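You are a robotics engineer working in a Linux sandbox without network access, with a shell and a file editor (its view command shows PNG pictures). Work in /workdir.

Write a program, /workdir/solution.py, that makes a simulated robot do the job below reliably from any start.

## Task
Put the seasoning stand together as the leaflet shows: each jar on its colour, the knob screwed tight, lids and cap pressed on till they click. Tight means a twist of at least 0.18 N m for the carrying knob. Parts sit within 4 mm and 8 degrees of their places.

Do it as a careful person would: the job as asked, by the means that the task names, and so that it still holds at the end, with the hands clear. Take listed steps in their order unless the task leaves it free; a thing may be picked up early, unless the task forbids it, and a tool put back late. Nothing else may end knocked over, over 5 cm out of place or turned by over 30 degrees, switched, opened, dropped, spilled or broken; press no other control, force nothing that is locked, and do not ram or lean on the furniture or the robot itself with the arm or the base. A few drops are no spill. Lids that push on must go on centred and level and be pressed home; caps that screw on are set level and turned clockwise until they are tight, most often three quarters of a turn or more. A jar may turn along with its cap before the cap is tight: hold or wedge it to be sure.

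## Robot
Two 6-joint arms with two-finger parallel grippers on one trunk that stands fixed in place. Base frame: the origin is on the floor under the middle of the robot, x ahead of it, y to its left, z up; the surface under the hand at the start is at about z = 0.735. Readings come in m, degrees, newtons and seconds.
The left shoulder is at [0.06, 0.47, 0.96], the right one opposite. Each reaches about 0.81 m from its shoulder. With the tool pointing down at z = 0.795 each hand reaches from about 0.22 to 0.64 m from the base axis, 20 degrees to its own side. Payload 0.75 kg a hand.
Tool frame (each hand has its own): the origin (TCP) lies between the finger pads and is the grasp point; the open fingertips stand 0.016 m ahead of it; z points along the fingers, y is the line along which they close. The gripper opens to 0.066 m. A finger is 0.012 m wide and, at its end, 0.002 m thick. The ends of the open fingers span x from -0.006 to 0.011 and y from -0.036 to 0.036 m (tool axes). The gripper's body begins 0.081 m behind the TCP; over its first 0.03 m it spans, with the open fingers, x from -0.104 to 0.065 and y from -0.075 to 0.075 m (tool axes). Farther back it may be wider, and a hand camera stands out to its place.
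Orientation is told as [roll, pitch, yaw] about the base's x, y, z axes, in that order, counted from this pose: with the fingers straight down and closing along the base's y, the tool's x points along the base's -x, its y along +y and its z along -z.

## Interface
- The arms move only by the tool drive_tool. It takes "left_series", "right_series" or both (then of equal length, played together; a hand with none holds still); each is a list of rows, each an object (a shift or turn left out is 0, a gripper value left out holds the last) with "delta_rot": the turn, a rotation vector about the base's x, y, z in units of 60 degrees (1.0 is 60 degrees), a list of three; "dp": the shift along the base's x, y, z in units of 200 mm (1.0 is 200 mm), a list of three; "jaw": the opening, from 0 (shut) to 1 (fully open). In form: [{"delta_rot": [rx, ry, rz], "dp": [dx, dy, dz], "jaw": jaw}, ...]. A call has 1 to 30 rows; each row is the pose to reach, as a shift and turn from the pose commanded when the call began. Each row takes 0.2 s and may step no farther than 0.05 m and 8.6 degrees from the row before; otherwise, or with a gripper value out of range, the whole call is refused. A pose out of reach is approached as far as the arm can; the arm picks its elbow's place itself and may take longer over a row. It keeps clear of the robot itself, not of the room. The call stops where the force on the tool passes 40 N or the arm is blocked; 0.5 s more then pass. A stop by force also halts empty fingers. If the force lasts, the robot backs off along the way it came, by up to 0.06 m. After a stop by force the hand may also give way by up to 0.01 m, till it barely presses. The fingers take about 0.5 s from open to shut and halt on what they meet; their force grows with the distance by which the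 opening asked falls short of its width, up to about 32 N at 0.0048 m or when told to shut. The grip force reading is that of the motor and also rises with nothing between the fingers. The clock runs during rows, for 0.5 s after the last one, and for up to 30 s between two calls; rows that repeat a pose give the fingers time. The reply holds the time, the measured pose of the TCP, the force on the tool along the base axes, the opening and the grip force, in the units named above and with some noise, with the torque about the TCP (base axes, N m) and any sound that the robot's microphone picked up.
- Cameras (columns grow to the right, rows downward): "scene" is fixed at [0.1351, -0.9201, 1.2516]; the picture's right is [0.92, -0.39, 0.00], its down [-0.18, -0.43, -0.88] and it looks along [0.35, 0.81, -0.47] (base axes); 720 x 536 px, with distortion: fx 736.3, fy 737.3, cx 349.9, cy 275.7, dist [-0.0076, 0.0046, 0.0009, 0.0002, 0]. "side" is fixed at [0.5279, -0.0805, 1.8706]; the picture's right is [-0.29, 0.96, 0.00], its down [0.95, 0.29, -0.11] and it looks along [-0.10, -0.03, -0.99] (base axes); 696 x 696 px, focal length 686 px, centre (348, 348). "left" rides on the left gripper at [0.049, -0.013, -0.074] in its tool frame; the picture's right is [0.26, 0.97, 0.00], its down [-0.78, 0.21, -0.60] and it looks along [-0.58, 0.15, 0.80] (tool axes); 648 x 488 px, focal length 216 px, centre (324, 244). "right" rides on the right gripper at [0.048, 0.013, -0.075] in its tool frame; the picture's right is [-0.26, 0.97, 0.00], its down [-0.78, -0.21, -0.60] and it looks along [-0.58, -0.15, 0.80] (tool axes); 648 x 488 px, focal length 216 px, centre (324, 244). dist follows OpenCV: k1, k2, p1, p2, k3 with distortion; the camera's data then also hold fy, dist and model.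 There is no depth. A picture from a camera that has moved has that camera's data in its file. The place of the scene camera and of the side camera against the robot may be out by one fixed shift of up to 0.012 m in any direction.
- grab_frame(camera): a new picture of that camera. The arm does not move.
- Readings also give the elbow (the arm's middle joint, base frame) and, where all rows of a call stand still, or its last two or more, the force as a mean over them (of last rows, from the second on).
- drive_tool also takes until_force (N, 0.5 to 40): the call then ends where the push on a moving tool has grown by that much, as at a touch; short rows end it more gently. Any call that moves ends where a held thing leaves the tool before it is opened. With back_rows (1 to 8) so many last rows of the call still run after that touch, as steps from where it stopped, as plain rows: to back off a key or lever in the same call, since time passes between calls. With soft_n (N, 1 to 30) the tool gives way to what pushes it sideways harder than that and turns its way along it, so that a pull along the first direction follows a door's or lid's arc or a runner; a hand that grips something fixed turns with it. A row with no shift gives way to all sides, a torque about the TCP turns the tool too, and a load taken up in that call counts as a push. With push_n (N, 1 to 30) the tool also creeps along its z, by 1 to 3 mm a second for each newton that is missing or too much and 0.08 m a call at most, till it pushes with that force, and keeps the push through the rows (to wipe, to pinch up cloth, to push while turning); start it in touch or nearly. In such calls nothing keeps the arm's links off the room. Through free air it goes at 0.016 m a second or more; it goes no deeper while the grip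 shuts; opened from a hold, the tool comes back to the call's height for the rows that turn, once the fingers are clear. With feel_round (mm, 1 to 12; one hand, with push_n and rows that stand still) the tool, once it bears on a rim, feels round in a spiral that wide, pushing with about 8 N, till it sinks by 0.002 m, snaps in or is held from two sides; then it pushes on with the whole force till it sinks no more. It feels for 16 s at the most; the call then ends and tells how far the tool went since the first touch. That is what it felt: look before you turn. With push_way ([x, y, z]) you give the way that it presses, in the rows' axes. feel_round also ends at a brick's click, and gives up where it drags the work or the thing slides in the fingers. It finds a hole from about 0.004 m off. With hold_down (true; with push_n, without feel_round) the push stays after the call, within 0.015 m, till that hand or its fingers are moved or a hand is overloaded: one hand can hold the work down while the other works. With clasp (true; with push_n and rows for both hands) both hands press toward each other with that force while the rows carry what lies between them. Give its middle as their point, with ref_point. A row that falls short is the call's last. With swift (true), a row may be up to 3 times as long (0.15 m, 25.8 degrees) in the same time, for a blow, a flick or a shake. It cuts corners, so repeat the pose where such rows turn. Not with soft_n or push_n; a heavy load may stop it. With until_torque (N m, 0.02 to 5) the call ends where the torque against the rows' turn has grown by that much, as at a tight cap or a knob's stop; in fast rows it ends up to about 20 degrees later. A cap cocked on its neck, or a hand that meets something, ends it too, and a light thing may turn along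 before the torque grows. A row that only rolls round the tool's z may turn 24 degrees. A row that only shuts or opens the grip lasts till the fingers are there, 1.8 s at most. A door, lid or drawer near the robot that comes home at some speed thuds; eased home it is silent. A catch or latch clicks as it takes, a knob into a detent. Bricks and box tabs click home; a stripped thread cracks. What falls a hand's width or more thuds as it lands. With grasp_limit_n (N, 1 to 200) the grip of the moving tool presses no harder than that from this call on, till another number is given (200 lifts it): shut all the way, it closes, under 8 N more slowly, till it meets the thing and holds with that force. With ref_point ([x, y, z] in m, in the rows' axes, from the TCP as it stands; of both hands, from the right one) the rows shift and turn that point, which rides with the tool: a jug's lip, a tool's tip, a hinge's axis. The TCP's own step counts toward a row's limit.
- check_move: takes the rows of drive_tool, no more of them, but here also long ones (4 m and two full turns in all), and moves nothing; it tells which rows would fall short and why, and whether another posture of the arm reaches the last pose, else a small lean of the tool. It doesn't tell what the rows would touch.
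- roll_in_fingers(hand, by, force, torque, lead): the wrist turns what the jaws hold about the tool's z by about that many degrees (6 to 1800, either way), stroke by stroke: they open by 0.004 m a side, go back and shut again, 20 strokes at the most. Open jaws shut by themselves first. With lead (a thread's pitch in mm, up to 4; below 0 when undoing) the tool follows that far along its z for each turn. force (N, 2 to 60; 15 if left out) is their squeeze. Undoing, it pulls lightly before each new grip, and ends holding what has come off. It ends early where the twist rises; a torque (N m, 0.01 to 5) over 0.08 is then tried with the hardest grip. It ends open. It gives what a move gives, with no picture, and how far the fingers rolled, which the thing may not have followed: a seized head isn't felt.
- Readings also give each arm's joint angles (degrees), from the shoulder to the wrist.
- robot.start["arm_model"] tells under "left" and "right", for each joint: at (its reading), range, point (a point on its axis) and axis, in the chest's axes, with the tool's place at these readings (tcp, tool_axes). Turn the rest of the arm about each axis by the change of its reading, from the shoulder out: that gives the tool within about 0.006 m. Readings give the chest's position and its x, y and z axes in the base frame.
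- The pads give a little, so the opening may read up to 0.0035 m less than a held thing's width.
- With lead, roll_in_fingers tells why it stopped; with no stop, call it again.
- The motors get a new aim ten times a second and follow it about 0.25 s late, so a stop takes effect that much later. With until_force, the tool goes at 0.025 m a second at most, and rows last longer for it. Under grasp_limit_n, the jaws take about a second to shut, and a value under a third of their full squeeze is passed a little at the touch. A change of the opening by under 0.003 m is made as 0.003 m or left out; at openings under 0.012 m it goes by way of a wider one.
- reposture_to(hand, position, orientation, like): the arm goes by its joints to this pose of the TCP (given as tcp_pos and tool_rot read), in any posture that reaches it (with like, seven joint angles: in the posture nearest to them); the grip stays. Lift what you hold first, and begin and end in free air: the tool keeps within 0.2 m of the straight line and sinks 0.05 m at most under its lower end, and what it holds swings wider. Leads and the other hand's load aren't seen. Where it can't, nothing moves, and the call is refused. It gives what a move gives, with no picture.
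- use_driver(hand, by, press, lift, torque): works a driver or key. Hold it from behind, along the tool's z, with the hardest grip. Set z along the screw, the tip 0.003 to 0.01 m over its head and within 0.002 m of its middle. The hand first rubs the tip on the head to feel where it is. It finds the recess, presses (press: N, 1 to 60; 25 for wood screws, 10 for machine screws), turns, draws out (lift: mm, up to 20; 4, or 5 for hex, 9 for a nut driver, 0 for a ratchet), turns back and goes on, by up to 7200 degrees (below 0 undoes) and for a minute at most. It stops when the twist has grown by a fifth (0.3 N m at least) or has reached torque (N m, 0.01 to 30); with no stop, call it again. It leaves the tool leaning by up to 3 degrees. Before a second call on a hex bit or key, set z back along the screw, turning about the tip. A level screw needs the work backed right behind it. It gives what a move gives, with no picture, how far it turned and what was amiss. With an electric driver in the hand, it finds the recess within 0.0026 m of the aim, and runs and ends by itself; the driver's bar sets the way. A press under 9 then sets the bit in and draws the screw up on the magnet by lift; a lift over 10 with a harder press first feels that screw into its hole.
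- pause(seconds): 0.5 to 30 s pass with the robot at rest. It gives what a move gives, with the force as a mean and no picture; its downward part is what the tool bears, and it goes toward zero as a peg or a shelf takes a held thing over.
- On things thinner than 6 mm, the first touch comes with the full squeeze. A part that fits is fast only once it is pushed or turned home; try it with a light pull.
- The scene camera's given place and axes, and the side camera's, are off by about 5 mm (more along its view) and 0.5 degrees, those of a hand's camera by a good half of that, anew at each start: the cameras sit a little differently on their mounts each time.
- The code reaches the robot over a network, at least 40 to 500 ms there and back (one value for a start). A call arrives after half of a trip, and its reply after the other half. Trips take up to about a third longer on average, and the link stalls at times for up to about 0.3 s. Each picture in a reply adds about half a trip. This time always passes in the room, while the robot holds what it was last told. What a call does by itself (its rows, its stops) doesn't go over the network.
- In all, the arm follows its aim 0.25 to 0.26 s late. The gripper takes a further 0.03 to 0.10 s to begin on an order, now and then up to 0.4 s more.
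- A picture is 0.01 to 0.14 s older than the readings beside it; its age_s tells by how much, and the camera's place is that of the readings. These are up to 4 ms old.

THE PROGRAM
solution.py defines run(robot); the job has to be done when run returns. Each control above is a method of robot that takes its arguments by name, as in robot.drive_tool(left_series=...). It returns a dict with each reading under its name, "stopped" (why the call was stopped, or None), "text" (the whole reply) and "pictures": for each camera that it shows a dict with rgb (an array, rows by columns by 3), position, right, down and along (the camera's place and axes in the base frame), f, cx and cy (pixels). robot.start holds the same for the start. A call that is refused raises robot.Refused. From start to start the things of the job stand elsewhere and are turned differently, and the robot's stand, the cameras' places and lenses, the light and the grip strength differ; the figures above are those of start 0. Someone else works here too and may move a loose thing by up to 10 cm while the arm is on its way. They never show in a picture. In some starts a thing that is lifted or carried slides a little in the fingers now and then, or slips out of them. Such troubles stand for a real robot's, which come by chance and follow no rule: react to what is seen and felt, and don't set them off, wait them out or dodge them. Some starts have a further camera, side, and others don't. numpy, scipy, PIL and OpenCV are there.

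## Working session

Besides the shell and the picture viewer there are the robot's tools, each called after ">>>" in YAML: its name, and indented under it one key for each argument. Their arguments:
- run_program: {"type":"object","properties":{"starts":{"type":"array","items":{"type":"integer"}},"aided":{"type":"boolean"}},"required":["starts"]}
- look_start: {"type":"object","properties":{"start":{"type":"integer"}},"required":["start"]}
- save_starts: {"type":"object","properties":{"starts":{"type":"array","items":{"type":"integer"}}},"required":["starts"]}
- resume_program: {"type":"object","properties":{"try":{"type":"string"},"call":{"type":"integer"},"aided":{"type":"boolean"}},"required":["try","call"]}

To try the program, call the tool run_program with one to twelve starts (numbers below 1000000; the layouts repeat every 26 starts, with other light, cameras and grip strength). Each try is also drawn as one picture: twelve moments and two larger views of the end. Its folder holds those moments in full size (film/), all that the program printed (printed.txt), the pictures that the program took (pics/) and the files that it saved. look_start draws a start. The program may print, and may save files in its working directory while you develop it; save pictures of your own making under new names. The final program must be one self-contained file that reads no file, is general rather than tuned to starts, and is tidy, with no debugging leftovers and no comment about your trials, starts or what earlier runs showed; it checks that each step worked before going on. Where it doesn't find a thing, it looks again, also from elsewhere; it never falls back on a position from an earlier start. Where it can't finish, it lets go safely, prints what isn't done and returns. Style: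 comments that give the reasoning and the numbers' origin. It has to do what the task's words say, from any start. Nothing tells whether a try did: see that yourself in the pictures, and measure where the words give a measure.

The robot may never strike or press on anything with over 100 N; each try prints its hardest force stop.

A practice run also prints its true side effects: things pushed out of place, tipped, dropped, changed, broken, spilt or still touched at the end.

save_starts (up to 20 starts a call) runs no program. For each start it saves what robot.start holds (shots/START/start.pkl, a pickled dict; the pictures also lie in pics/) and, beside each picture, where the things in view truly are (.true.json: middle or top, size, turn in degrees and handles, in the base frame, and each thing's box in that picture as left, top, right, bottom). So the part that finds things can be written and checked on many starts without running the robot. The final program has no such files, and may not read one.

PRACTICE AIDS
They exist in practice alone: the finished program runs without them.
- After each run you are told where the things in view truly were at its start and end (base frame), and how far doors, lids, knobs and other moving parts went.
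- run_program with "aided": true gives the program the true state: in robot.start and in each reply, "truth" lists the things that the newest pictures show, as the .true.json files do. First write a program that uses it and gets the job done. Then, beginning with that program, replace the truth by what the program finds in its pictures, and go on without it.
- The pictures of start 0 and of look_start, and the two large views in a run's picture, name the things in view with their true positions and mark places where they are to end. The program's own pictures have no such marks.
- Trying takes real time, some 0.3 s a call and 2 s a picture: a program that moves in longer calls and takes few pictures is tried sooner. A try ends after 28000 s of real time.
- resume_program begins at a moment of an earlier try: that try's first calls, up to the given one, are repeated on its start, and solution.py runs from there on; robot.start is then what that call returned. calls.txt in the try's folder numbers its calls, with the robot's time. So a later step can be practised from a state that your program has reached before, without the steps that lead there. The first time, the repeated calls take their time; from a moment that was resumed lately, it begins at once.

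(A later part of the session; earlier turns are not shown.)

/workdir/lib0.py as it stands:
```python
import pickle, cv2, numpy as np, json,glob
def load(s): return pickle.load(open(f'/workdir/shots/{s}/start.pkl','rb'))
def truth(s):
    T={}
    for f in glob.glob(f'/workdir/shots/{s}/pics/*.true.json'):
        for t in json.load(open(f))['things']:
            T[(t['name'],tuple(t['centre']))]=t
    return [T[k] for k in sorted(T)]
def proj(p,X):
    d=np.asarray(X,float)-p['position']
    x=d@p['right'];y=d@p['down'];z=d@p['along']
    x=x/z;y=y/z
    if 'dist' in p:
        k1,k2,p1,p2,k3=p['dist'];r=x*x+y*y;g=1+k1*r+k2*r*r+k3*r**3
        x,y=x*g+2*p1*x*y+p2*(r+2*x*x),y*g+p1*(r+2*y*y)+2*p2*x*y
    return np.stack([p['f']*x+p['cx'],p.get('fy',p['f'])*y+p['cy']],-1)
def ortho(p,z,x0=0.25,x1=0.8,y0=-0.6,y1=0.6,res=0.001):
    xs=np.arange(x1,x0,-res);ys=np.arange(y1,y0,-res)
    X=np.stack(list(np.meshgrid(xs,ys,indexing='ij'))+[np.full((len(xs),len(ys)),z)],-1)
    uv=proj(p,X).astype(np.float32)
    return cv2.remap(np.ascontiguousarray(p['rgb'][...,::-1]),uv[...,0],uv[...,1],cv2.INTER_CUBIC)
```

```bash
cd /workdir; cat > solution.py <<'E'
import numpy as np, pickle, time
from scipy.spatial.transform import Rotation as Rot
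R0=np.diag([-1.,1,-1])
def pose(r,h):
    return np.array(r[h+'_tcp_pos']), Rot.from_euler('xyz',r[h+'_tool_rot'],degrees=True).as_matrix()@R0
def rows(dp,rv,jaw=None,step=0.04,n=None):
    n=n or max(1,int(np.ceil(max(np.linalg.norm(dp)/step,np.degrees(np.linalg.norm(rv))/8))))
    out=[]
    for i in range(1,n+1):
        d={'dp':list(map(float,np.array(dp)*i/n/0.2)),'delta_rot':list(map(float,np.degrees(rv)*i/n/60))}
        if jaw is not None: d['jaw']=jaw
        out.append(d)
    return out
def run(robot):
    r=robot.start
    print([k for k in r], r.get('truth'))
    print([m for m in dir(robot) if not m.startswith('_')])
    cmd={h:pose(r,h) for h in('left','right')}
    log=[]
    def go(h,p,rpy,jaw=None,pic=True):
        nonlocal r
        R=Rot.from_euler('xyz',rpy,degrees=True).as_matrix()@R0
        t=time.time()
        r=robot.drive_tool(**{h+'_series':rows(np.array(p)-cmd[h][0],Rot.from_matrix(R@cmd[h][1].T).as_rotvec(),jaw)})
        cmd[h]=(np.array(p),R)
        print(h,p,rpy,'->',r[h+'_tcp_pos'],r[h+'_tool_rot'],r[h+'_wrist_force'],r[h+'_joint angles'],r['stopped'],list(r.get('pictures',{})),round(time.time()-t,2),r['t'])
        if pic:
            t=time.time()
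            g=robot.grab_frame(camera=h)
            print('  grab',round(time.time()-t,2),list(g['pictures']))
            log.append((h,g))
    go('left',[0.45,0.25,0.97],[0,0,0])
    print(r['text'])
    print(log[-1][1]['text'], list(log[-1][1]))
    go('right',[0.48,-0.055,0.92],[0,0,0])
    go('right',[0.48,-0.055,0.85],[0,0,0])
    go('right',[0.44,-0.055,0.85],[0,0,0])
    go('right',[0.44,-0.055,0.85],[0,0,0],0.0)
    go('right',[0.44,-0.055,0.85],[0,0,0],1.0,False)
    for i in range(1,7): go('right',[0.44,-0.055+0.001*i,0.85],[0,0,0],None,False)
    for i in range(5,-1,-1): go('right',[0.44,-0.055+0.001*i,0.85],[0,0,0],None,False)
    for i in range(1,7): go('right',[0.44+0.001*i,-0.055,0.85],[0,0,0],None,False)
    for i in range(5,-1,-1): go('right',[0.44+0.001*i,-0.055,0.85],[0,0,0],None,False)
    go('right',[0.46,-0.22,0.87],[0,0,0])
    go('right',[0.42,-0.33,0.87],[0,0,0])
    go('right',[0.56,-0.30,0.87],[0,0,0])
    go('right',[0.56,-0.08,0.83],[0,0,0])
    go('right',[0.40,-0.35,0.97],[0,0,0])
    go('left',[0.38,0.23,0.90],[0,0,0])
    go('left',[0.56,0.23,0.90],[0,0,0])
    go('left',[0.58,0.23,0.82],[0,0,0])
    go('left',[0.58,0.04,0.86],[0,0,0])
    pickle.dump(log,open('log.pkl','wb'))
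E
```

```text
(no output)
```

>>> run_program:
  starts: [0]
  aided: true

```text
start 0: the program ran to its end; ended at 43 s after 53 calls; force stops 0; side effects: none; picture: runs/004_start0/film.png
truly, at the start (base frame, m): bamboo spacer middle [0.375, -0.25, 0.745], turned -82.0 degrees; bamboo guard plate middle [0.595, 0.229, 0.763], turned -90.0 degrees; chilli jar middle [0.419, -0.31, 0.78], turned -52.0 degrees; sugar jar middle [0.405, -0.473, 0.78], turned 106.0 degrees; peanut jar middle [0.528, -0.311, 0.78], turned -90.0 degrees; pickle jar middle [0.524, -0.414, 0.78], turned -74.0 degrees; bamboo spoon middle [0.445, 0.319, 0.796], turned -90.0 degrees; bamboo spoon middle [0.445, 0.259, 0.796], turned -90.0 degrees; bamboo spoon middle [0.445, 0.199, 0.796], turned -90.0 degrees; bamboo spoon middle [0.445, 0.139, 0.796], turned -90.0 degrees; toothpick pot middle [0.61, 0.044, 0.78], turned -162.0 degrees; carrying knob middle [0.51, -0.231, 0.79], turned -90.0 degrees; jar lid middle [0.602, -0.13, 0.757], turned -179.0 degrees; jar lid middle [0.648, -0.24, 0.757], turned -89.0 degrees; jar lid middle [0.625, -0.311, 0.757], turned -90.0 degrees; jar lid middle [0.643, -0.468, 0.757], turned -154.0 degrees
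truly, at the end (base frame, m): bamboo spacer middle [0.375, -0.25, 0.745], turned -82.0 degrees; bamboo guard plate middle [0.595, 0.229, 0.763], turned -90.0 degrees; chilli jar middle [0.419, -0.31, 0.78], turned -52.0 degrees; sugar jar middle [0.405, -0.473, 0.78], turned 106.0 degrees; peanut jar middle [0.528, -0.311, 0.78], turned -90.0 degrees; pickle jar middle [0.524, -0.414, 0.78], turned -74.0 degrees; bamboo spoon middle [0.445, 0.319, 0.796], turned -90.0 degrees; bamboo spoon middle [0.445, 0.259, 0.796], turned -90.0 degrees; bamboo spoon middle [0.445, 0.199, 0.796], turned -90.0 degrees; bamboo spoon middle [0.445, 0.139, 0.796], turned -90.0 degrees; toothpick pot middle [0.61, 0.044, 0.78], turned -162.0 degrees; carrying knob middle [0.51, -0.231, 0.79], turned -90.0 degrees; jar lid middle [0.602, -0.13, 0.757], turned -179.0 degrees; jar lid middle [0.648, -0.24, 0.757], turned -89.0 degrees; jar lid middle [0.625, -0.311, 0.757], turned -90.0 degrees; jar lid middle [0.643, -0.468, 0.757], turned -154.0 degrees
.8, 0.2, 0.0] [-3.8, -2.9, 0.6] [47.2, 48.8, 0.0, 54.1, -0.4, 77.9, 47.2] None [] 0.55 24.1
right [0.444, -0.055, 0.85] [0, 0, 0] -> [0.4382, -0.0637, 0.8462] [-0.8, 0.2, 0.0] [-1.4, -1.3, 0.7] [47.2, 48.8, 0.0, 54.1, -0.4, 77.8, 47.2] None [] 0.55 24.9
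right [0.443, -0.055, 0.85] [0, 0, 0] -> [0.4378, -0.0639, 0.8452] [-0.7, 0.2, 0.0] [5.1, 6.5, 0.4] [47.2, 48.8, 0.0, 54.3, -0.4, 77.6, 47.2] None [] 0.6 25.7
right [0.442, -0.055, 0.85] [0, 0, 0] -> [0.4373, -0.0643, 0.844] [-0.8, 0.2, 0.0] [5.4, 5.2, -0.1] [47.2, 48.8, 0.0, 54.6, -0.4, 77.4, 47.2] None [] 0.59 26.5
right [0.441, -0.055, 0.85] [0, 0, 0] -> [0.4372, -0.0644, 0.8439] [-0.8, 0.3, 0.0] [5.8, 6.4, 0.0] [47.2, 48.8, 0.0, 54.6, -0.3, 77.4, 47.2] None [] 0.56 27.3
right [0.44, -0.055, 0.85] [0, 0, 0] -> [0.4361, -0.066, 0.8404] [-1.1, 0.5, 0.0] [7.9, 7.7, 0.0] [47.2, 48.8, 0.0, 55.3, -0.3, 77.1, 47.2] None [] 0.84 28.1
right [0.46, -0.22, 0.87] [0, 0, 0] -> [0.4554, -0.228, 0.8636] [-0.7, 0.8, -0.4] [7.3, 5.6, -1.9] [31.5, 29.0, 0.0, 86.8, -0.1, 65.3, 31.9] None [] 1.08 29.6
  grab 0.53 ['right']
right [0.42, -0.33, 0.87] [0, 0, 0] -> [0.4153, -0.3358, 0.8683] [-0.2, 0.6, -0.2] [5.8, 3.2, -1.6] [20.7, 14.5, 0.0, 109.4, 0.1, 56.8, 20.8] None [] 0.93 31.0
  grab 0.59 ['right']
right [0.56, -0.3, 0.87] [0, 0, 0] -> [0.5515, -0.3065, 0.8702] [0.0, 0.3, 0.0] [-8.9, -3.6, -0.4] [18.4, 38.3, 0.0, 68.9, 0.1, 73.1, 18.3] None [] 1.06 32.5
  grab 0.79 ['right']
right [0.56, -0.08, 0.83] [0, 0, 0] -> [0.5523, -0.1253, 0.834] [0.0, 0.0, 0.4] [-4.4, -2.0, 2.8] [35.0, 70.1, 0.0, 14.6, 0.0, 95.3, 34.6] None [] 1.28 34.5
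  grab 0.52 ['right']
right [0.4, -0.35, 0.97] [0, 0, 0] -> [0.3959, -0.392, 0.9758] [0.4, 0.1, -0.2] [7.0, 1.3, 0.3] [12.8, -0.4, 0.0, 106.9, 0.4, 73.6, 12.9] None [] 1.88 37.2
  grab 0.69 ['right']
left [0.38, 0.23, 0.9] [0, 0, 0] -> [0.3796, 0.2314, 0.9007] [-0.2, 0.8, -0.1] [8.1, -5.3, -1.2] [36.4, 14.6, 0.0, 102.2, 0.7, 63.8, 35.9] None [] 0.91 38.6
  grab 1.05 ['left']
left [0.56, 0.23, 0.9] [0, 0, 0] -> [0.5552, 0.2317, 0.9004] [-0.4, 0.8, 0.2] [-13.0, 4.9, -1.4] [25.5, 44.6, 0.0, 51.4, 0.7, 84.5, 25.5] None [] 1.16 40.3
  grab 0.72 ['left']
left [0.58, 0.23, 0.82] [0, 0, 0] -> [0.5733, 0.2296, 0.8211] [-0.3, 0.9, -0.1] [-13.6, 6.3, 0.2] [24.9, 53.8, 0.0, 49.4, 0.7, 77.5, 24.6] None [] 0.97 41.7
  grab 0.62 ['left']
left [0.58, 0.04, 0.86] [0, 0, 0] -> [0.5775, 0.164, 0.8361] [-0.7, 0.2, -0.2] [-5.1, 3.6, 1.4] [30.4, 70.3, 0.0, 13.8, 0.7, 95.8, 30.2] None [] 0.86 43.0
  grab 0.57 ['left']
```

```bash
cd /workdir; ls runs/004_start0 runs/004_start0/pics | head -60; head -c 9000 runs/004_start0/printed.txt | cut -c1-400; head -5 runs/004_start0/calls.txt | cut -c1-300
```

```text
runs/004_start0:
calls.txt
film
film.png
log.pkl
pics
printed.txt
solution.py

runs/004_start0/pics:
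000_left.json
000_left.png
000_right.json
000_right.png
000_scene.json
000_scene.png
000_side.json
000_side.png
002_left.json
002_left.png
004_right.json
004_right.png
007_right.json
007_right.png
009_right.json
009_right.png
011_right.json
011_right.png
042_right.json
042_right.png
044_right.json
044_right.png
047_right.json
047_right.png
049_right.json
049_right.png
051_right.json
051_right.png
054_left.json
054_left.png
056_left.json
056_left.png
058_left.json
058_left.png
060_left.json
060_left.png
['stopped', 'text', 't', 'left_tcp_pos', 'left_tool_rot', 'left_wrist_force', 'left_moment', 'left_gripper_width', 'left_gripper_force', 'left_joint angles', 'left_elbow', 'right_tcp_pos', 'right_tool_rot', 'right_wrist_force', 'right_moment', 'right_gripper_width', 'right_gripper_force', 'right_joint angles', 'right_elbow', 'chest position', 'chest axes', 'truth', 'pictures', 'arm_model'] [{'name
['Refused', 'start']
left [0.45, 0.25, 0.97] [0, 0, 0] -> [0.4501, 0.2503, 0.967] [-0.1, 1.0, 0.3] [8.9, -5.8, 1.1] [29.2, 19.4, 0.0, 81.4, 0.6, 80.0, 29.3] None [] 1.22 1.8
  grab 0.62 ['left']
t: 1.8
left_tcp_pos: [0.4501, 0.2503, 0.967]
left_tool_rot: [-0.1, 1.0, 0.3]
left_wrist_force: [8.9, -5.8, 1.1]
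left_moment: [0.12, 0.04, 0.07]
left_gripper_width: 0.066
left_gripper_force: 0.0
left_joint angles: [29.2, 19.4, 0.0, 81.4, 0.6, 80.0, 29.3]
left_elbow: [0.196, 0.3938, 1.2231]
right_tcp_pos: [0.3735, -0.3075, 1.0761]
right_tool_rot: [-0.4, 1.1, 0.2]
right_wrist_force: [-1.2, -0.5, -1.1]
right_moment: [-0.02, -0.09, -0.08]
right_gripper_width: 0.066
right_gripper_force: 0.0
right_joint angles: [27.3, -0.4, 0.0, 87.5, 0.2, 94.1, 27.1]
right_elbow: [0.111, -0.4441, 1.2601]
left joints allow a turn about the tool's z of: [200.0, -140.0]
chest position: [-0.0, 0.0, 0.9599]
chest axes: [[1.0, 0.0, 0.0], [0.0, 1.0, 0.0], [0.0, 0.0, 1.0]]
taken ['stopped', 'text', 'taken', 'truth', 'pictures']
right [0.48, -0.055, 0.92] [0, 0, 0] -> [0.4779, -0.0619, 0.9213] [0.0, -0.3, 0.3] [-5.3, -6.0, 0.6] [44.4, 60.9, 0.0, 16.3, -0.2, 102.7, 44.0] None [] 1.56 4.3
  grab 0.56 ['right']
right [0.48, -0.055, 0.85] [0, 0, 0] -> [0.4743, -0.0655, 0.8348] [-1.2, 0.9, 0.2] [12.3, 12.7, -1.8] [44.4, 58.1, 0.0, 38.3, -0.2, 85.1, 44.1] None [] 0.77 5.4
  grab 0.78 ['right']
right [0.44, -0.055, 0.85] [0, 0, 0] -> [0.433, -0.0629, 0.8375] [-1.1, 0.6, 0.5] [9.4, 10.0, -1.5] [47.6, 49.1, 0.0, 55.2, -0.3, 76.9, 47.1] None [] 0.6 6.4
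  grab 0.49 ['right']
right [0.44, -0.055, 0.85] [0, 0, 0] -> [0.4322, -0.0644, 0.8371] [-1.3, 0.6, 0.4] [8.1, 9.3, -2.9] [47.6, 48.9, 0.0, 55.7, -0.4, 76.8, 47.2] None [] 0.83 7.7
  grab 0.58 ['right']
right [0.44, -0.055, 0.85] [0, 0, 0] -> [0.4319, -0.0651, 0.8366] [-1.5, 0.6, 0.3] [2.5, 1.7, -2.8] [47.6, 48.8, 0.0, 56.0, -0.5, 76.8, 47.4] None [] 0.89 9.0
right [0.44, -0.054, 0.85] [0, 0, 0] -> [0.4324, -0.0648, 0.8387] [-1.5, 0.6, 0.2] [-2.1, -2.6, -2.8] [47.6, 48.8, 0.0, 55.6, -0.5, 77.2, 47.5] None [] 0.58 9.8
right [0.44, -0.053, 0.85] [0, 0, 0] -> [0.4324, -0.0646, 0.839] [-1.4, 0.6, 0.2] [-2.2, -2.7, -3.1] [47.6, 48.8, 0.0, 55.5, -0.5, 77.2, 47.5] None [] 0.55 10.6
right [0.44, -0.052, 0.85] [0, 0, 0] -> [0.4334, -0.0633, 0.8415] [-1.2, 0.4, 0.1] [-4.0, -5.3, -1.8] [47.6, 48.8, 0.0, 55.0, -0.5, 77.4, 47.6] None [] 0.85 11.4
right [0.44, -0.051000000000000004, 0.85] [0, 0, 0] -> [0.4342, -0.0626, 0.8431] [-1.1, 0.3, 0.0] [-4.8, -7.8, -1.1] [47.6, 48.8, 0.0, 54.7, -0.5, 77.5, 47.7] None [] 0.56 12.2
right [0.44, -0.05, 0.85] [0, 0, 0] -> [0.4346, -0.0614, 0.8456] [-0.9, 0.2, 0.0] [-6.5, -7.9, -1.2] [47.6, 48.8, 0.0, 54.2, -0.4, 77.8, 47.7] None [] 0.54 13.0
right [0.44, -0.049, 0.85] [0, 0, 0] -> [0.4351, -0.0608, 0.8465] [-0.8, 0.2, 0.0] [-6.1, -7.0, -1.0] [47.6, 48.8, 0.0, 54.0, -0.4, 77.9, 47.7] None [] 0.57 13.8
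right [0.44, -0.05, 0.85] [0, 0, 0] -> [0.4353, -0.0604, 0.8473] [-0.7, 0.1, 0.0] [-5.2, -7.2, 0.1] [47.6, 48.8, 0.0, 53.9, -0.4, 78.0, 47.7] None [] 0.54 14.6
right [0.44, -0.051000000000000004, 0.85] [0, 0, 0] -> [0.4353, -0.0604, 0.8473] [-0.7, 0.1, 0.0] [-0.8, -0.6, 0.7] [47.6, 48.8, 0.0, 53.8, -0.4, 78.0, 47.7] None [] 0.56 15.4
right [0.44, -0.052, 0.85] [0, 0, 0] -> [0.4354, -0.0603, 0.8465] [-0.6, 0.0, 0.0] [3.8, 4.3, 0.7] [47.6, 48.8, 0.0, 53.9, -0.4, 77.8, 47.7] None [] 0.58 16.2
right [0.44, -0.053, 0.85] [0, 0, 0] -> [0.4347, -0.0611, 0.8447] [-0.8, 0.2, 0.0] [5.2, 6.1, 0.2] [47.6, 48.8, 0.0, 54.4, -0.4, 77.6, 47.7] None [] 0.89 16.9
right [0.44, -0.054, 0.85] [0, 0, 0] -> [0.4336, -0.0623, 0.8425] [-1.0, 0.4, 0.0] [6.4, 8.0, -0.4] [47.6, 48.8, 0.0, 54.9, -0.4, 77.3, 47.7] None [] 0.6 17.8
right [0.44, -0.055, 0.85] [0, 0, 0] -> [0.4335, -0.0625, 0.8421] [-1.0, 0.4, 0.0] [7.1, 7.2, -2.0] [47.6, 48.8, 0.0, 55.0, -0.4, 77.3, 47.7] None [] 0.59 18.5
right [0.441, -0.055, 0.85] [0, 0, 0] -> [0.4336, -0.0625, 0.8421] [-1.0, 0.3, 0.0] [5.4, 6.8, 0.0] [47.6, 48.8, 0.0, 55.0, -0.4, 77.2, 47.6] None [] 0.59 19.3
right [0.442, -0.055, 0.85] [0, 0, 0] -> [0.4343, -0.0628, 0.8419] [-1.0, 0.4, 0.0] [2.8, 2.8, -0.6] [47.6, 48.8, 0.0, 55.0, -0.4, 77.2, 47.6] None [] 0.59 20.1
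right [0.443, -0.055, 0.85] [0, 0, 0] -> [0.4344, -0.0633, 0.842] [-1.0, 0.4, 0.0] [-2.5, -2.9, -1.3] [47.5, 48.8, 0.0, 55.0, -0.4, 77.3, 47.5] None [] 0.55 20.9
right [0.444, -0.055, 0.85] [0, 0, 0] -> [0.4357, -0.0637, 0.8439] [-1.0, 0.3, 0.0] [-4.4, -3.9, -0.9] [47.4, 48.8, 0.0, 54.6, -0.4, 77.6, 47.4] None [] 0.58 21.7
right [0.445, -0.055, 0.85] [0, 0, 0] -> [0.4362, -0.0629, 0.8452] [-0.8, 0.2, 0.0] [-7.9, -7.6, -1.3] [47.4, 48.8, 0.0, 54.3, -0.4, 77.7, 47.4] None [] 0.88 22.5
right [0.446, -0.055, 0.85] [0, 0, 0] -> [0.4381, -0.0637, 0.8462] [-0.8, 0.2, 0.0] [-7.7, -6.9, -0.8] [47.2, 48.8, 0.0, 54.1, -0.4, 77.9, 47.2] None [] 0.56 23.3
right [0.445, -0.055, 0.85] [0, 0, 0] -> [0.4382, -0.0637, 0.8462] [-0.8, 0.2, 0.0] [-3.8, -2.9, 0.6] [47.2, 48.8, 0.0, 54.1, -0.4, 77.9, 47.2] None [] 0.55 24.1
right [0.444, -0.055, 0.85] [0, 0, 0] -> [0.4382, -0.0637, 0.8462] [-0.8, 0.2, 0.0] [-1.4, -1.3, 0.7] [47.2, 48.8, 0.0, 54.1, -0.4, 77.8, 47.2] None [] 0.55 24.9
right [0.443, -0.055, 0.85] [0, 0, 0] -> [0.4378, -0.0639, 0.8452] [-0.7, 0.2, 0.0] [5.1, 6.5, 0.4] [47.2, 48.8, 0.0, 54.3, -0.4, 77.6, 47.2] None [] 0.6 25.7
right [0.442, -0.055, 0.85] [0, 0, 0] -> [0.4373, -0.0643, 0.844] [-0.8, 0.2, 0.0] [5.4, 5.2, -0.1] [47.2, 48.8, 0.0, 54.6, -0.4, 77.4, 47.2] None [] 0.59 26.5
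right [0.441, -0.055, 0.85] [0, 0, 0] -> [0.4372, -0.0644, 0.8439] [-0.8, 0.3, 0.0] [5.8, 6.4, 0.0] [47.2, 48.8, 0.0, 54.6, -0.3, 77.4, 47.2] None [] 0.56 27.3
right [0.44, -0.055, 0.85] [0, 0, 0] -> [0.4361, -0.066, 0.8404] [-1.1, 0.5, 0.0] [7.9, 7.7, 0.0] [47.2, 48.8, 0.0, 55.3, -0.3, 77.1, 47.2] None [] 0.84 28.1
right [0.46, -0.22, 0.87] [0, 0, 0] -> [0.4554, -0.228, 0.8636] [-0.7, 0.8, -0.4] [7.3, 5.6, -1.9] [31.5, 29.0, 0.0, 86.8, -0.1, 65.3, 31.9] None [] 1.08 29.6
  grab 0.53 ['right']
right [0.42, -0.33, 0.87] [0, 0, 0] -> [0.4153, -0.3358, 0.8683] [-0.2, 0.6, -0.2] [5.8, 3.2, -1.6] [20.7, 14.5, 0.0, 109.4, 0.1, 56.8, 20.8] None [] 0.93 31.0
  grab 0.59 ['right']
right [0.56, -0.3, 0.87] [0, 0, 0] -> [0.5515, -0.3065, 0.8702] [0.0, 0.3, 0.0] [-8.9, -3.6, -0.4] [18.4, 38.3, 0.0, 68.9, 0.1, 73.1, 18.3] None [] 1.06 32.5
  grab 0.79 ['right']
rig
1 1.8 s drive_tool
2 1.9 s grab_frame
3 4.3 s drive_tool
4 4.4 s grab_frame
5 5.4 s drive_tool
```

```bash
cd /workdir; python3 -c "
import pickle,cv2,numpy as np
from lib0 import *
L=pickle.load(open('runs/004_start0/log.pkl','rb'))
print(set(t['name'] for h,g in L for t in g['truth']))
print(L[0][1]['taken'], L[8][1]['truth'])
ims=[g['pictures'][h]['rgb'][...,::-1] for h,g in L]
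cv2.imwrite('v/a.png',np.vstack([np.hstack([ims[i] for i in r]) for r in ([1,2,4],[5,6,8],[10,11,12])]))
for s in (26,27,28,29,1003): 
    a=truth(s);b=truth(s%26); print(s, max(np.abs(np.array(x['centre'])-y['centre']).max() for x,y in zip(a,b)), load(s)['pictures']['scene']['position'],load(s%26)['pictures']['scene']['position'])
"
```

```text
{'toothpick pot', 'peanut jar', 'jar lid', 'bamboo spoon', 'pickle jar', 'bamboo spacer', 'carrying knob', 'bamboo guard plate', 'sugar jar', 'chilli jar'}
 [{'name': 'bamboo spacer', 'centre': [0.375, -0.25, 0.745], 'size': [0.022, 0.022, 0.03], 'yaw': -82.0, 'tilt': 90, 'foot_top_z': [0.731, 0.76]}, {'name': 'bamboo guard plate', 'centre': [0.595, 0.229, 0.763], 'size': [0.25, 0.14, 0.005], 'yaw': -90.0, 'tilt': 0, 'foot_top_z': [0.761, 0.766]}, {'name': 'chilli jar', 'centre': [0.419, -0.31, 0.78], 'size': [0.05, 0.05, 0.07], 'yaw': -52.0, 'tilt': 0, 'foot_top_z': [0.745, 0.815]}, {'name': 'sugar jar', 'centre': [0.405, -0.473, 0.78], 'size': [0.05, 0.05, 0.07], 'yaw': 106.0, 'tilt': 0, 'foot_top_z': [0.745, 0.815]}, {'name': 'peanut jar', 'centre': [0.528, -0.311, 0.78], 'size': [0.05, 0.05, 0.07], 'yaw': -90.0, 'tilt': 0, 'foot_top_z': [0.745, 0.815]}, {'name': 'pickle jar', 'centre': [0.524, -0.414, 0.78], 'size': [0.05, 0.05, 0.07], 'yaw': -74.0, 'tilt': 0, 'foot_top_z': [0.745, 0.815]}, {'name': 'bamboo spoon', 'centre': [0.445, 0.319, 0.796], 'size': [0.026, 0.012, 0.103], 'yaw': -90.0, 'tilt': 0, 'foot_top_z': [0.745, 0.848]}, {'name': 'bamboo spoon', 'centre': [0.445, 0.259, 0.796], 'size': [0.026, 0.012, 0.103], 'yaw': -90.0, 'tilt': 0, 'foot_top_z': [0.745, 0.848]}, {'name': 'bamboo spoon', 'centre': [0.445, 0.199, 0.796], 'size': [0.026, 0.012, 0.103], 'yaw': -90.0, 'tilt': 0, 'foot_top_z': [0.745, 0.848]}, {'name':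 'bamboo spoon', 'centre': [0.445, 0.139, 0.796], 'size': [0.026, 0.012, 0.103], 'yaw': -90.0, 'tilt': 0, 'foot_top_z': [0.745, 0.848]}, {'name': 'toothpick pot', 'centre': [0.61, 0.044, 0.78], 'size': [0.026, 0.025, 0.07], 'yaw': -162.0, 'tilt': 0, 'foot_top_z': [0.745, 0.815]}, {'name': 'carrying knob', 'centre': [0.51, -0.231, 0.79], 'size': [0.034, 0.034, 0.09], 'yaw': -90.0, 'tilt': 0, 'foot_top_z': [0.745, 0.835]}, {'name': 'jar lid', 'centre': [0.602, -0.13, 0.757], 'size': [0.056, 0.056, 0.025], 'yaw': -179.0, 'tilt': 0, 'foot_top_z': [0.745, 0.77]}, {'name': 'jar lid', 'centre': [0.648, -0.24, 0.757], 'size': [0.056, 0.056, 0.025], 'yaw': -89.0, 'tilt': 0, 'foot_top_z': [0.745, 0.77]}, {'name': 'jar lid', 'centre': [0.625, -0.311, 0.757], 'size': [0.056, 0.056, 0.025], 'yaw': -90.0, 'tilt': 0, 'foot_top_z': [0.745, 0.77]}, {'name': 'jar lid', 'centre': [0.643, -0.468, 0.757], 'size': [0.056, 0.056, 0.025], 'yaw': -154.0, 'tilt': 0, 'foot_top_z': [0.745, 0.77]}]
26 0.0 [ 0.0832 -1.2556  1.3521] [ 0.1351 -0.9201  1.2516]
27 0.0 [0.1513 0.8054 1.1929] [-0.0378 -0.8786  1.135 ]
28 0.0 [ 0.189  -0.8778  1.115 ] [ 0.0788 -0.8336  1.1488]
29 0.0 [ 0.1692 -0.9519  1.0593] [-0.0597 -0.8021  1.2087]
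1003 0.0 [ 0.3181 -0.8563  1.277 ] [0.1081 0.85   1.1241]
```

View /workdir/v/a.png

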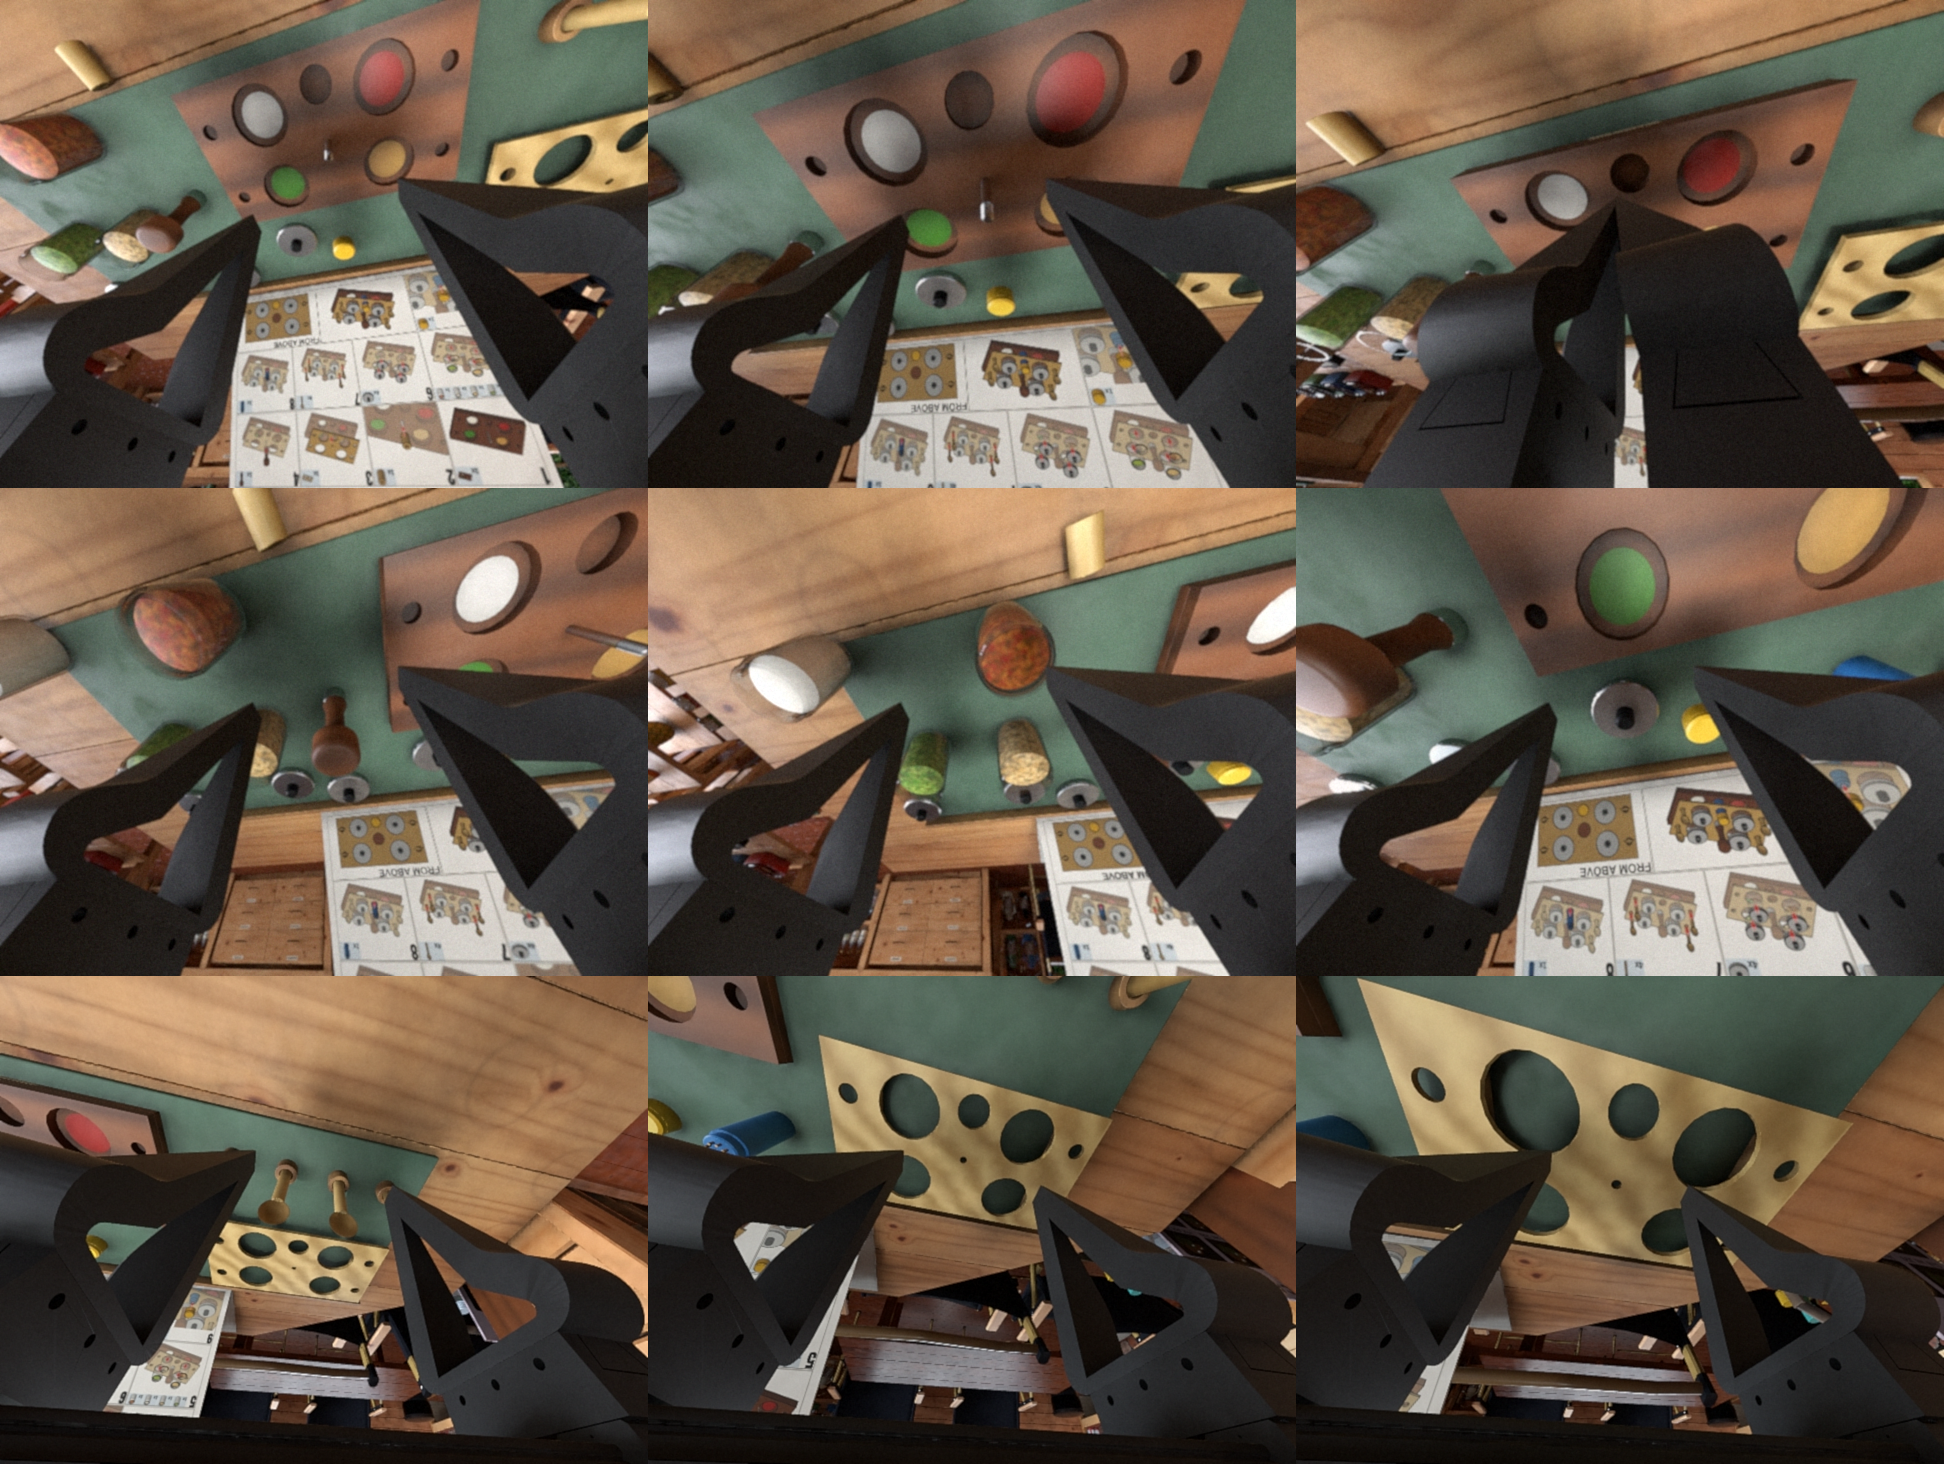

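```bash
cd /workdir; cat > kin.py <<'E'
import numpy as np, pickle, time
from scipy.spatial.transform import Rotation as Rot
R0=np.diag([-1.,1,-1])
SH={'left':np.array([0.06,0.47,0.96]),'right':np.array([0.06,-0.47,0.96])}
LU,AU,LF,LT=0.30594,np.arctan2(0.06,0.3),0.3,0.1997
LO=np.radians([-175,-104,2,-175,-105,-175]);HI=np.radians([175,70,178,175,126,175])
def Rz(a): c,s=np.cos(a),np.sin(a); return np.array([[c,-s,0],[s,c,0],[0,0,1.]])
def Ry(a): c,s=np.cos(a),np.sin(a); return np.array([[c,0,s],[0,1.,0],[-s,0,c]])
def Rx(a): c,s=np.cos(a),np.sin(a); return np.array([[1.,0,0],[0,c,-s],[0,s,c]])
def fk(h,q,jac=False):
    A=Rz(q[0]); e=SH[h]+LU*(A@Ry(q[1]+AU))[:,2]; B=A@Ry(q[1]+q[2]); w=e+LF*B[:,2]
    C=B@Rz(q[3]); R=C@Ry(q[4])@Rz(q[5]); p=w+LT*R[:,2]
    if not jac: return p,R
    ax=np.array([[0,0,1.],A[:,1],A[:,1],B[:,2],C[:,1],R[:,2]]); o=np.array([SH[h],SH[h],e,w,w,w])
    return p,R,np.vstack([np.cross(ax,p-o).T,ax.T])
def ik(h,p,R):
    d=p-LT*R[:,2]-SH[h]; r=np.hypot(d[0],d[1]); L=np.hypot(r,d[2])
    c=(L*L-LU*LU-LF*LF)/(2*LU*LF)
    if abs(c)>1: return None
    b=np.arccos(c); a=np.arctan2(r,d[2])-np.arctan2(LF*np.sin(b),LU+LF*c)
    q1=np.arctan2(d[1],d[0]); M=(Rz(q1)@Ry(a+b)).T@R
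    return np.array([q1,a-AU,b+AU,np.arctan2(M[1,2],M[0,2]),np.arccos(np.clip(M[2,2],-1,1)),np.arctan2(M[2,1],-M[2,0])])
def pose(r,h):
    return np.array(r[h+'_tcp_pos']), Rot.from_euler('xyz',r[h+'_tool_rot'],degrees=True).as_matrix()@R0
def joints(r,h):
    q=np.radians(np.array(r[h+'_joint angles'])[[0,1,3,4,5,6]])
    return q*([-1,1,1,-1,1,-1] if h=='left' else 1)
def tool(az,tilt,roll=0):
    return Rz(np.radians(az))@Ry(np.radians(180-tilt))@Rz(np.radians(roll))
class Arm:
    def __init__(s,robot,h,log):
        s.robot,s.h,s.log=robot,h,log; s.r=robot.start; s.q=ik(h,*pose(s.r,h)); s.jaw=1.0
    def goq(s,qs,jaw=None,n=None,hold=0,**kw):
        if jaw is not None: s.jaw=jaw
        qs=np.atleast_2d(qs); path=[]; q0=s.q
        for q in qs:
            assert np.all(q>LO)and np.all(q<HI),np.degrees(q)
            m=n or 1
            while True:
                P=[fk(s.h,q0+(q-q0)*i/m) for i in range(m+1)]
                if all(np.linalg.norm(a[0]-b[0])<0.04 and Rot.from_matrix(a[1]@b[1].T).magnitude()<np.radians(8) for a,b in zip(P,P[1:])): break
                m+=1
            path+=[q0+(q-q0)*i/m for i in range(1,m+1)]; q0=q
        path+=[path[-1]]*hold
        while path:
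            ch,path=path[:30],path[30:]
            p0,Rc=fk(s.h,s.q); rows=[]
            for q in ch:
                p,R=fk(s.h,q); rows.append({'dp':[float(x) for x in (p-p0)/0.2],'delta_rot':[float(x) for x in Rot.from_matrix(R@Rc.T).as_rotvec(degrees=True)/60],'jaw':float(s.jaw)})
            s.r=s.robot.drive_tool(**{s.h+'_series':rows},**kw); s.q=ch[-1]
            s.log.append(('move',s.h,s.q.copy(),{k:v for k,v in s.r.items() if k!='pictures'}))
            if s.r['stopped']: print('STOP',s.r['stopped'])
    def go(s,p,R,**kw):
        q=ik(s.h,np.array(p,float),R); assert q is not None,p
        s.goq(q,**kw)
    def pic(s,c=None,tag=''):
        c=c or s.h
        g=s.robot.grab_frame(camera=c); s.log.append(('pic',c,g['pictures'][c],{k:v for k,v in s.r.items() if k!='pictures'},tag))
E
cat > exp.py <<'E'
def run(robot):
    log=[]; rng=np.random.default_rng(1)
    A={h:Arm(robot,h,log) for h in('left','right')}
    park={'left':([0.3,0.45,1.0],tool(0,0)),'right':([0.3,-0.45,1.0],tool(0,0))}
    for h in A: A[h].go(*park[h])
    A['left'].pic('side','park');A['left'].pic('scene','park')
    for h in ('right','left'):
        a=A[h]; sg=1 if h=='right' else -1
        k=0
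        while k<22:
            p=np.array([rng.uniform(0.38,0.58),rng.uniform(-0.2,0.05) if h=='right' else rng.uniform(-0.05,0.25),rng.uniform(0.875,0.95)])
            az=np.degrees(np.arctan2(p[1]-SH[h][1],p[0]-0.06))
            R=tool(az+rng.uniform(-40,40),rng.uniform(-5,35),rng.uniform(-15,15))
            q=ik(h,p,R)
            if q is None or np.any(q<LO+0.05) or np.any(q>HI-0.05): continue
            k+=1
            a.goq(q,jaw=[1,0.75,0.5,0.25,0][k%5],hold=1); a.pic(tag='rand')
        a.go([0.45,-0.05 if h=='right' else 0.08,0.88],tool(40*sg,15),jaw=1); a.pic(tag='fine')
        q0=a.q.copy()
        for d in [1,2,2.2,2.4,2.0,1.5,1,0.5,0,-0.5,-1,-1.5,-2,-2.2,-2.4,0]:
            a.goq(q0+np.radians(d)*np.array([1,-1,1,1,1,1.]),hold=1); a.pic(tag='fine')
        a.r=robot.pause(seconds=5); log.append(('move',h,a.q.copy(),a.r)); a.pic(tag='fine')
        a.go(*park[h])
    pickle.dump(log,open('log.pkl','wb'))
E
cat kin.py exp.py > solution.py; python3 -c "
from kin import *; from lib0 import *
for s in range(3):
  d=load(s)
  for h in SH: print(np.degrees(ik(h,*pose(d,h))-joints(d,h)).round(2), ((fk(h,joints(d,h))[0]-pose(d,h)[0])*1000).round(1))
"
```

```text
[ 0.02 -0.08  0.19  0.08 -0.04 -0.08] [-0.1 -0.7  0.2]
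[ 0.02 -0.06  0.05  0.01  0.02  0.02] [ 0.4  0.  -0.1]
[ 0.05 -0.07  0.12 -0.04 -0.05 -0.03] [-0.1 -0.4 -0. ]
[ 0.02 -0.11  0.04 -0.11 -0.06  0.12] [ 0.   0.3 -0.5]
[-0.04 -0.17  0.19  0.02 -0.07 -0.04] [ 0.5 -0.4 -0.4]
[-0.   -0.03  0.06 -0.02 -0.03  0.09] [0.1 0.2 0.1]
```

>>> run_program:
  starts: [0,8,20]

```text
start 0: the program ran to its end; ended at 159 s after 166 calls; force stops 0; side effects: none; picture: runs/005_start0/film.png
truly, at the start (base frame, m): bamboo spacer middle [0.375, -0.25, 0.745], turned -82.0 degrees; bamboo guard plate middle [0.595, 0.229, 0.763], turned -90.0 degrees; chilli jar middle [0.419, -0.31, 0.78], turned -52.0 degrees; sugar jar middle [0.405, -0.473, 0.78], turned 106.0 degrees; peanut jar middle [0.528, -0.311, 0.78], turned -90.0 degrees; pickle jar middle [0.524, -0.414, 0.78], turned -74.0 degrees; bamboo spoon middle [0.445, 0.319, 0.796], turned -90.0 degrees; bamboo spoon middle [0.445, 0.259, 0.796], turned -90.0 degrees; bamboo spoon middle [0.445, 0.199, 0.796], turned -90.0 degrees; bamboo spoon middle [0.445, 0.139, 0.796], turned -90.0 degrees; toothpick pot middle [0.61, 0.044, 0.78], turned -162.0 degrees; carrying knob middle [0.51, -0.231, 0.79], turned -90.0 degrees; jar lid middle [0.602, -0.13, 0.757], turned -179.0 degrees; jar lid middle [0.648, -0.24, 0.757], turned -89.0 degrees; jar lid middle [0.625, -0.311, 0.757], turned -90.0 degrees; jar lid middle [0.643, -0.468, 0.757], turned -154.0 degrees
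truly, at the end (base frame, m): bamboo spacer middle [0.375, -0.25, 0.745], turned -82.0 degrees; bamboo guard plate middle [0.595, 0.229, 0.763], turned -90.0 degrees; chilli jar middle [0.419, -0.31, 0.78], turned -52.0 degrees; sugar jar middle [0.405, -0.473, 0.78], turned 106.0 degrees; peanut jar middle [0.528, -0.311, 0.78], turned -90.0 degrees; pickle jar middle [0.524, -0.414, 0.78], turned -74.0 degrees; bamboo spoon middle [0.445, 0.319, 0.796], turned -90.0 degrees; bamboo spoon middle [0.445, 0.259, 0.796], turned -90.0 degrees; bamboo spoon middle [0.445, 0.199, 0.796], turned -90.0 degrees; bamboo spoon middle [0.445, 0.139, 0.796], turned -90.0 degrees; toothpick pot middle [0.61, 0.044, 0.78], turned -162.0 degrees; carrying knob middle [0.51, -0.231, 0.79], turned -90.0 degrees; jar lid middle [0.602, -0.13, 0.757], turned -179.0 degrees; jar lid middle [0.648, -0.24, 0.757], turned -89.0 degrees; jar lid middle [0.625, -0.311, 0.757], turned -90.0 degrees; jar lid middle [0.643, -0.468, 0.757], turned -154.0 degrees

start 8: the program ran to its end; ended at 162 s after 166 calls; force stops 0; side effects: none; picture: runs/005_start8/film.png
truly, at the start (base frame, m): bamboo spacer middle [0.448, -0.234, 0.76], turned -4.0 degrees; bamboo guard plate middle [0.595, 0.229, 0.763], turned -90.0 degrees; chilli jar middle [0.44, -0.311, 0.78], turned -90.0 degrees; sugar jar middle [0.425, -0.444, 0.78], turned 5.0 degrees; peanut jar middle [0.326, -0.224, 0.76], turned -96.0 degrees; pickle jar middle [0.523, -0.341, 0.78], turned -163.0 degrees; bamboo spoon middle [0.445, 0.319, 0.796], turned -90.0 degrees; bamboo spoon middle [0.445, 0.259, 0.796], turned -90.0 degrees; bamboo spoon middle [0.445, 0.199, 0.796], turned -90.0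 degrees; bamboo spoon middle [0.445, 0.139, 0.796], turned -90.0 degrees; toothpick pot middle [0.643, 0.025, 0.78], turned -2.0 degrees; carrying knob middle [0.51, -0.231, 0.79], turned -90.0 degrees; jar lid middle [0.625, -0.131, 0.757], turned -90.0 degrees; jar lid middle [0.625, -0.221, 0.757], turned -90.0 degrees; jar lid middle [0.621, -0.334, 0.757], turned -3.0 degrees; jar lid middle [0.587, -0.448, 0.757], turned -81.0 degrees
truly, at the end (base frame, m): bamboo spacer middle [0.448, -0.234, 0.76], turned -4.0 degrees; bamboo guard plate middle [0.595, 0.229, 0.763], turned -90.0 degrees; chilli jar middle [0.44, -0.311, 0.78], turned -90.0 degrees; sugar jar middle [0.425, -0.444, 0.78], turned 5.0 degrees; peanut jar middle [0.326, -0.224, 0.76], turned -96.0 degrees; pickle jar middle [0.523, -0.341, 0.78], turned -163.0 degrees; bamboo spoon middle [0.445, 0.319, 0.796], turned -90.0 degrees; bamboo spoon middle [0.445, 0.259, 0.796], turned -90.0 degrees; bamboo spoon middle [0.445, 0.199, 0.796], turned -90.0 degrees; bamboo spoon middle [0.445, 0.139, 0.796], turned -90.0 degrees; toothpick pot middle [0.643, 0.025, 0.78], turned -2.0 degrees; carrying knob middle [0.51, -0.231, 0.79], turned -90.0 degrees; jar lid middle [0.625, -0.131, 0.757], turned -90.0 degrees; jar lid middle [0.625, -0.221, 0.757], turned -90.0 degrees; jar lid middle [0.621, -0.334, 0.757], turned -3.0 degrees; jar lid middle [0.587, -0.448, 0.757], turned -81.0 degrees

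start 20: the program ran to its end; ended at 224 s after 166 calls; force stops 0; side effects: none; picture: runs/005_start20/film.png
truly, at the start (base frame, m): bamboo spacer middle [0.363, -0.24, 0.75], turned -101.0 degrees; bamboo guard plate middle [0.595, 0.229, 0.763], turned -90.0 degrees; chilli jar middle [0.413, -0.311, 0.78], turned 106.0 degrees; sugar jar middle [0.434, -0.43, 0.78], turned 146.0 degrees; peanut jar middle [0.528, -0.311, 0.78], turned -90.0 degrees; pickle jar middle [0.528, -0.401, 0.78], turned -90.0 degrees; bamboo spoon middle [0.445, 0.319, 0.796], turned -90.0 degrees; bamboo spoon middle [0.445, 0.259, 0.796], turned -90.0 degrees; bamboo spoon middle [0.445, 0.199, 0.796], turned -90.0 degrees; bamboo spoon middle [0.445, 0.139, 0.796], turned -90.0 degrees; toothpick pot middle [0.596, 0.048, 0.78], turned -100.0 degrees; carrying knob middle [0.51, -0.231, 0.79], turned -90.0 degrees; jar lid middle [0.625, -0.131, 0.757], turned -90.0 degrees; jar lid middle [0.625, -0.221, 0.757], turned -90.0 degrees; jar lid middle [0.617, -0.328, 0.757], turned -165.0 degrees; jar lid middle [0.618, -0.446, 0.757], turned 128.0 degrees
truly, at the end (base frame, m): bamboo spacer middle [0.363, -0.24, 0.75], turned -101.0 degrees; bamboo guard plate middle [0.595, 0.229, 0.763], turned -90.0 degrees; chilli jar middle [0.413, -0.311, 0.78], turned 106.0 degrees; sugar jar middle [0.434, -0.43, 0.78], turned 146.0 degrees; peanut jar middle [0.528, -0.311, 0.78], turned -90.0 degrees; pickle jar middle [0.528, -0.401, 0.78], turned -90.0 degrees; bamboo spoon middle [0.445, 0.319, 0.796], turned -90.0 degrees; bamboo spoon middle [0.445, 0.259, 0.796], turned -90.0 degrees; bamboo spoon middle [0.445, 0.199, 0.796], turned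 -90.0 degrees; bamboo spoon middle [0.445, 0.139, 0.796], turned -90.0 degrees; toothpick pot middle [0.596, 0.048, 0.78], turned -100.0 degrees; carrying knob middle [0.51, -0.231, 0.79], turned -90.0 degrees; jar lid middle [0.625, -0.131, 0.757], turned -90.0 degrees; jar lid middle [0.625, -0.221, 0.757], turned -90.0 degrees; jar lid middle [0.617, -0.328, 0.757], turned -165.0 degrees; jar lid middle [0.618, -0.446, 0.757], turned 128.0 degrees
```

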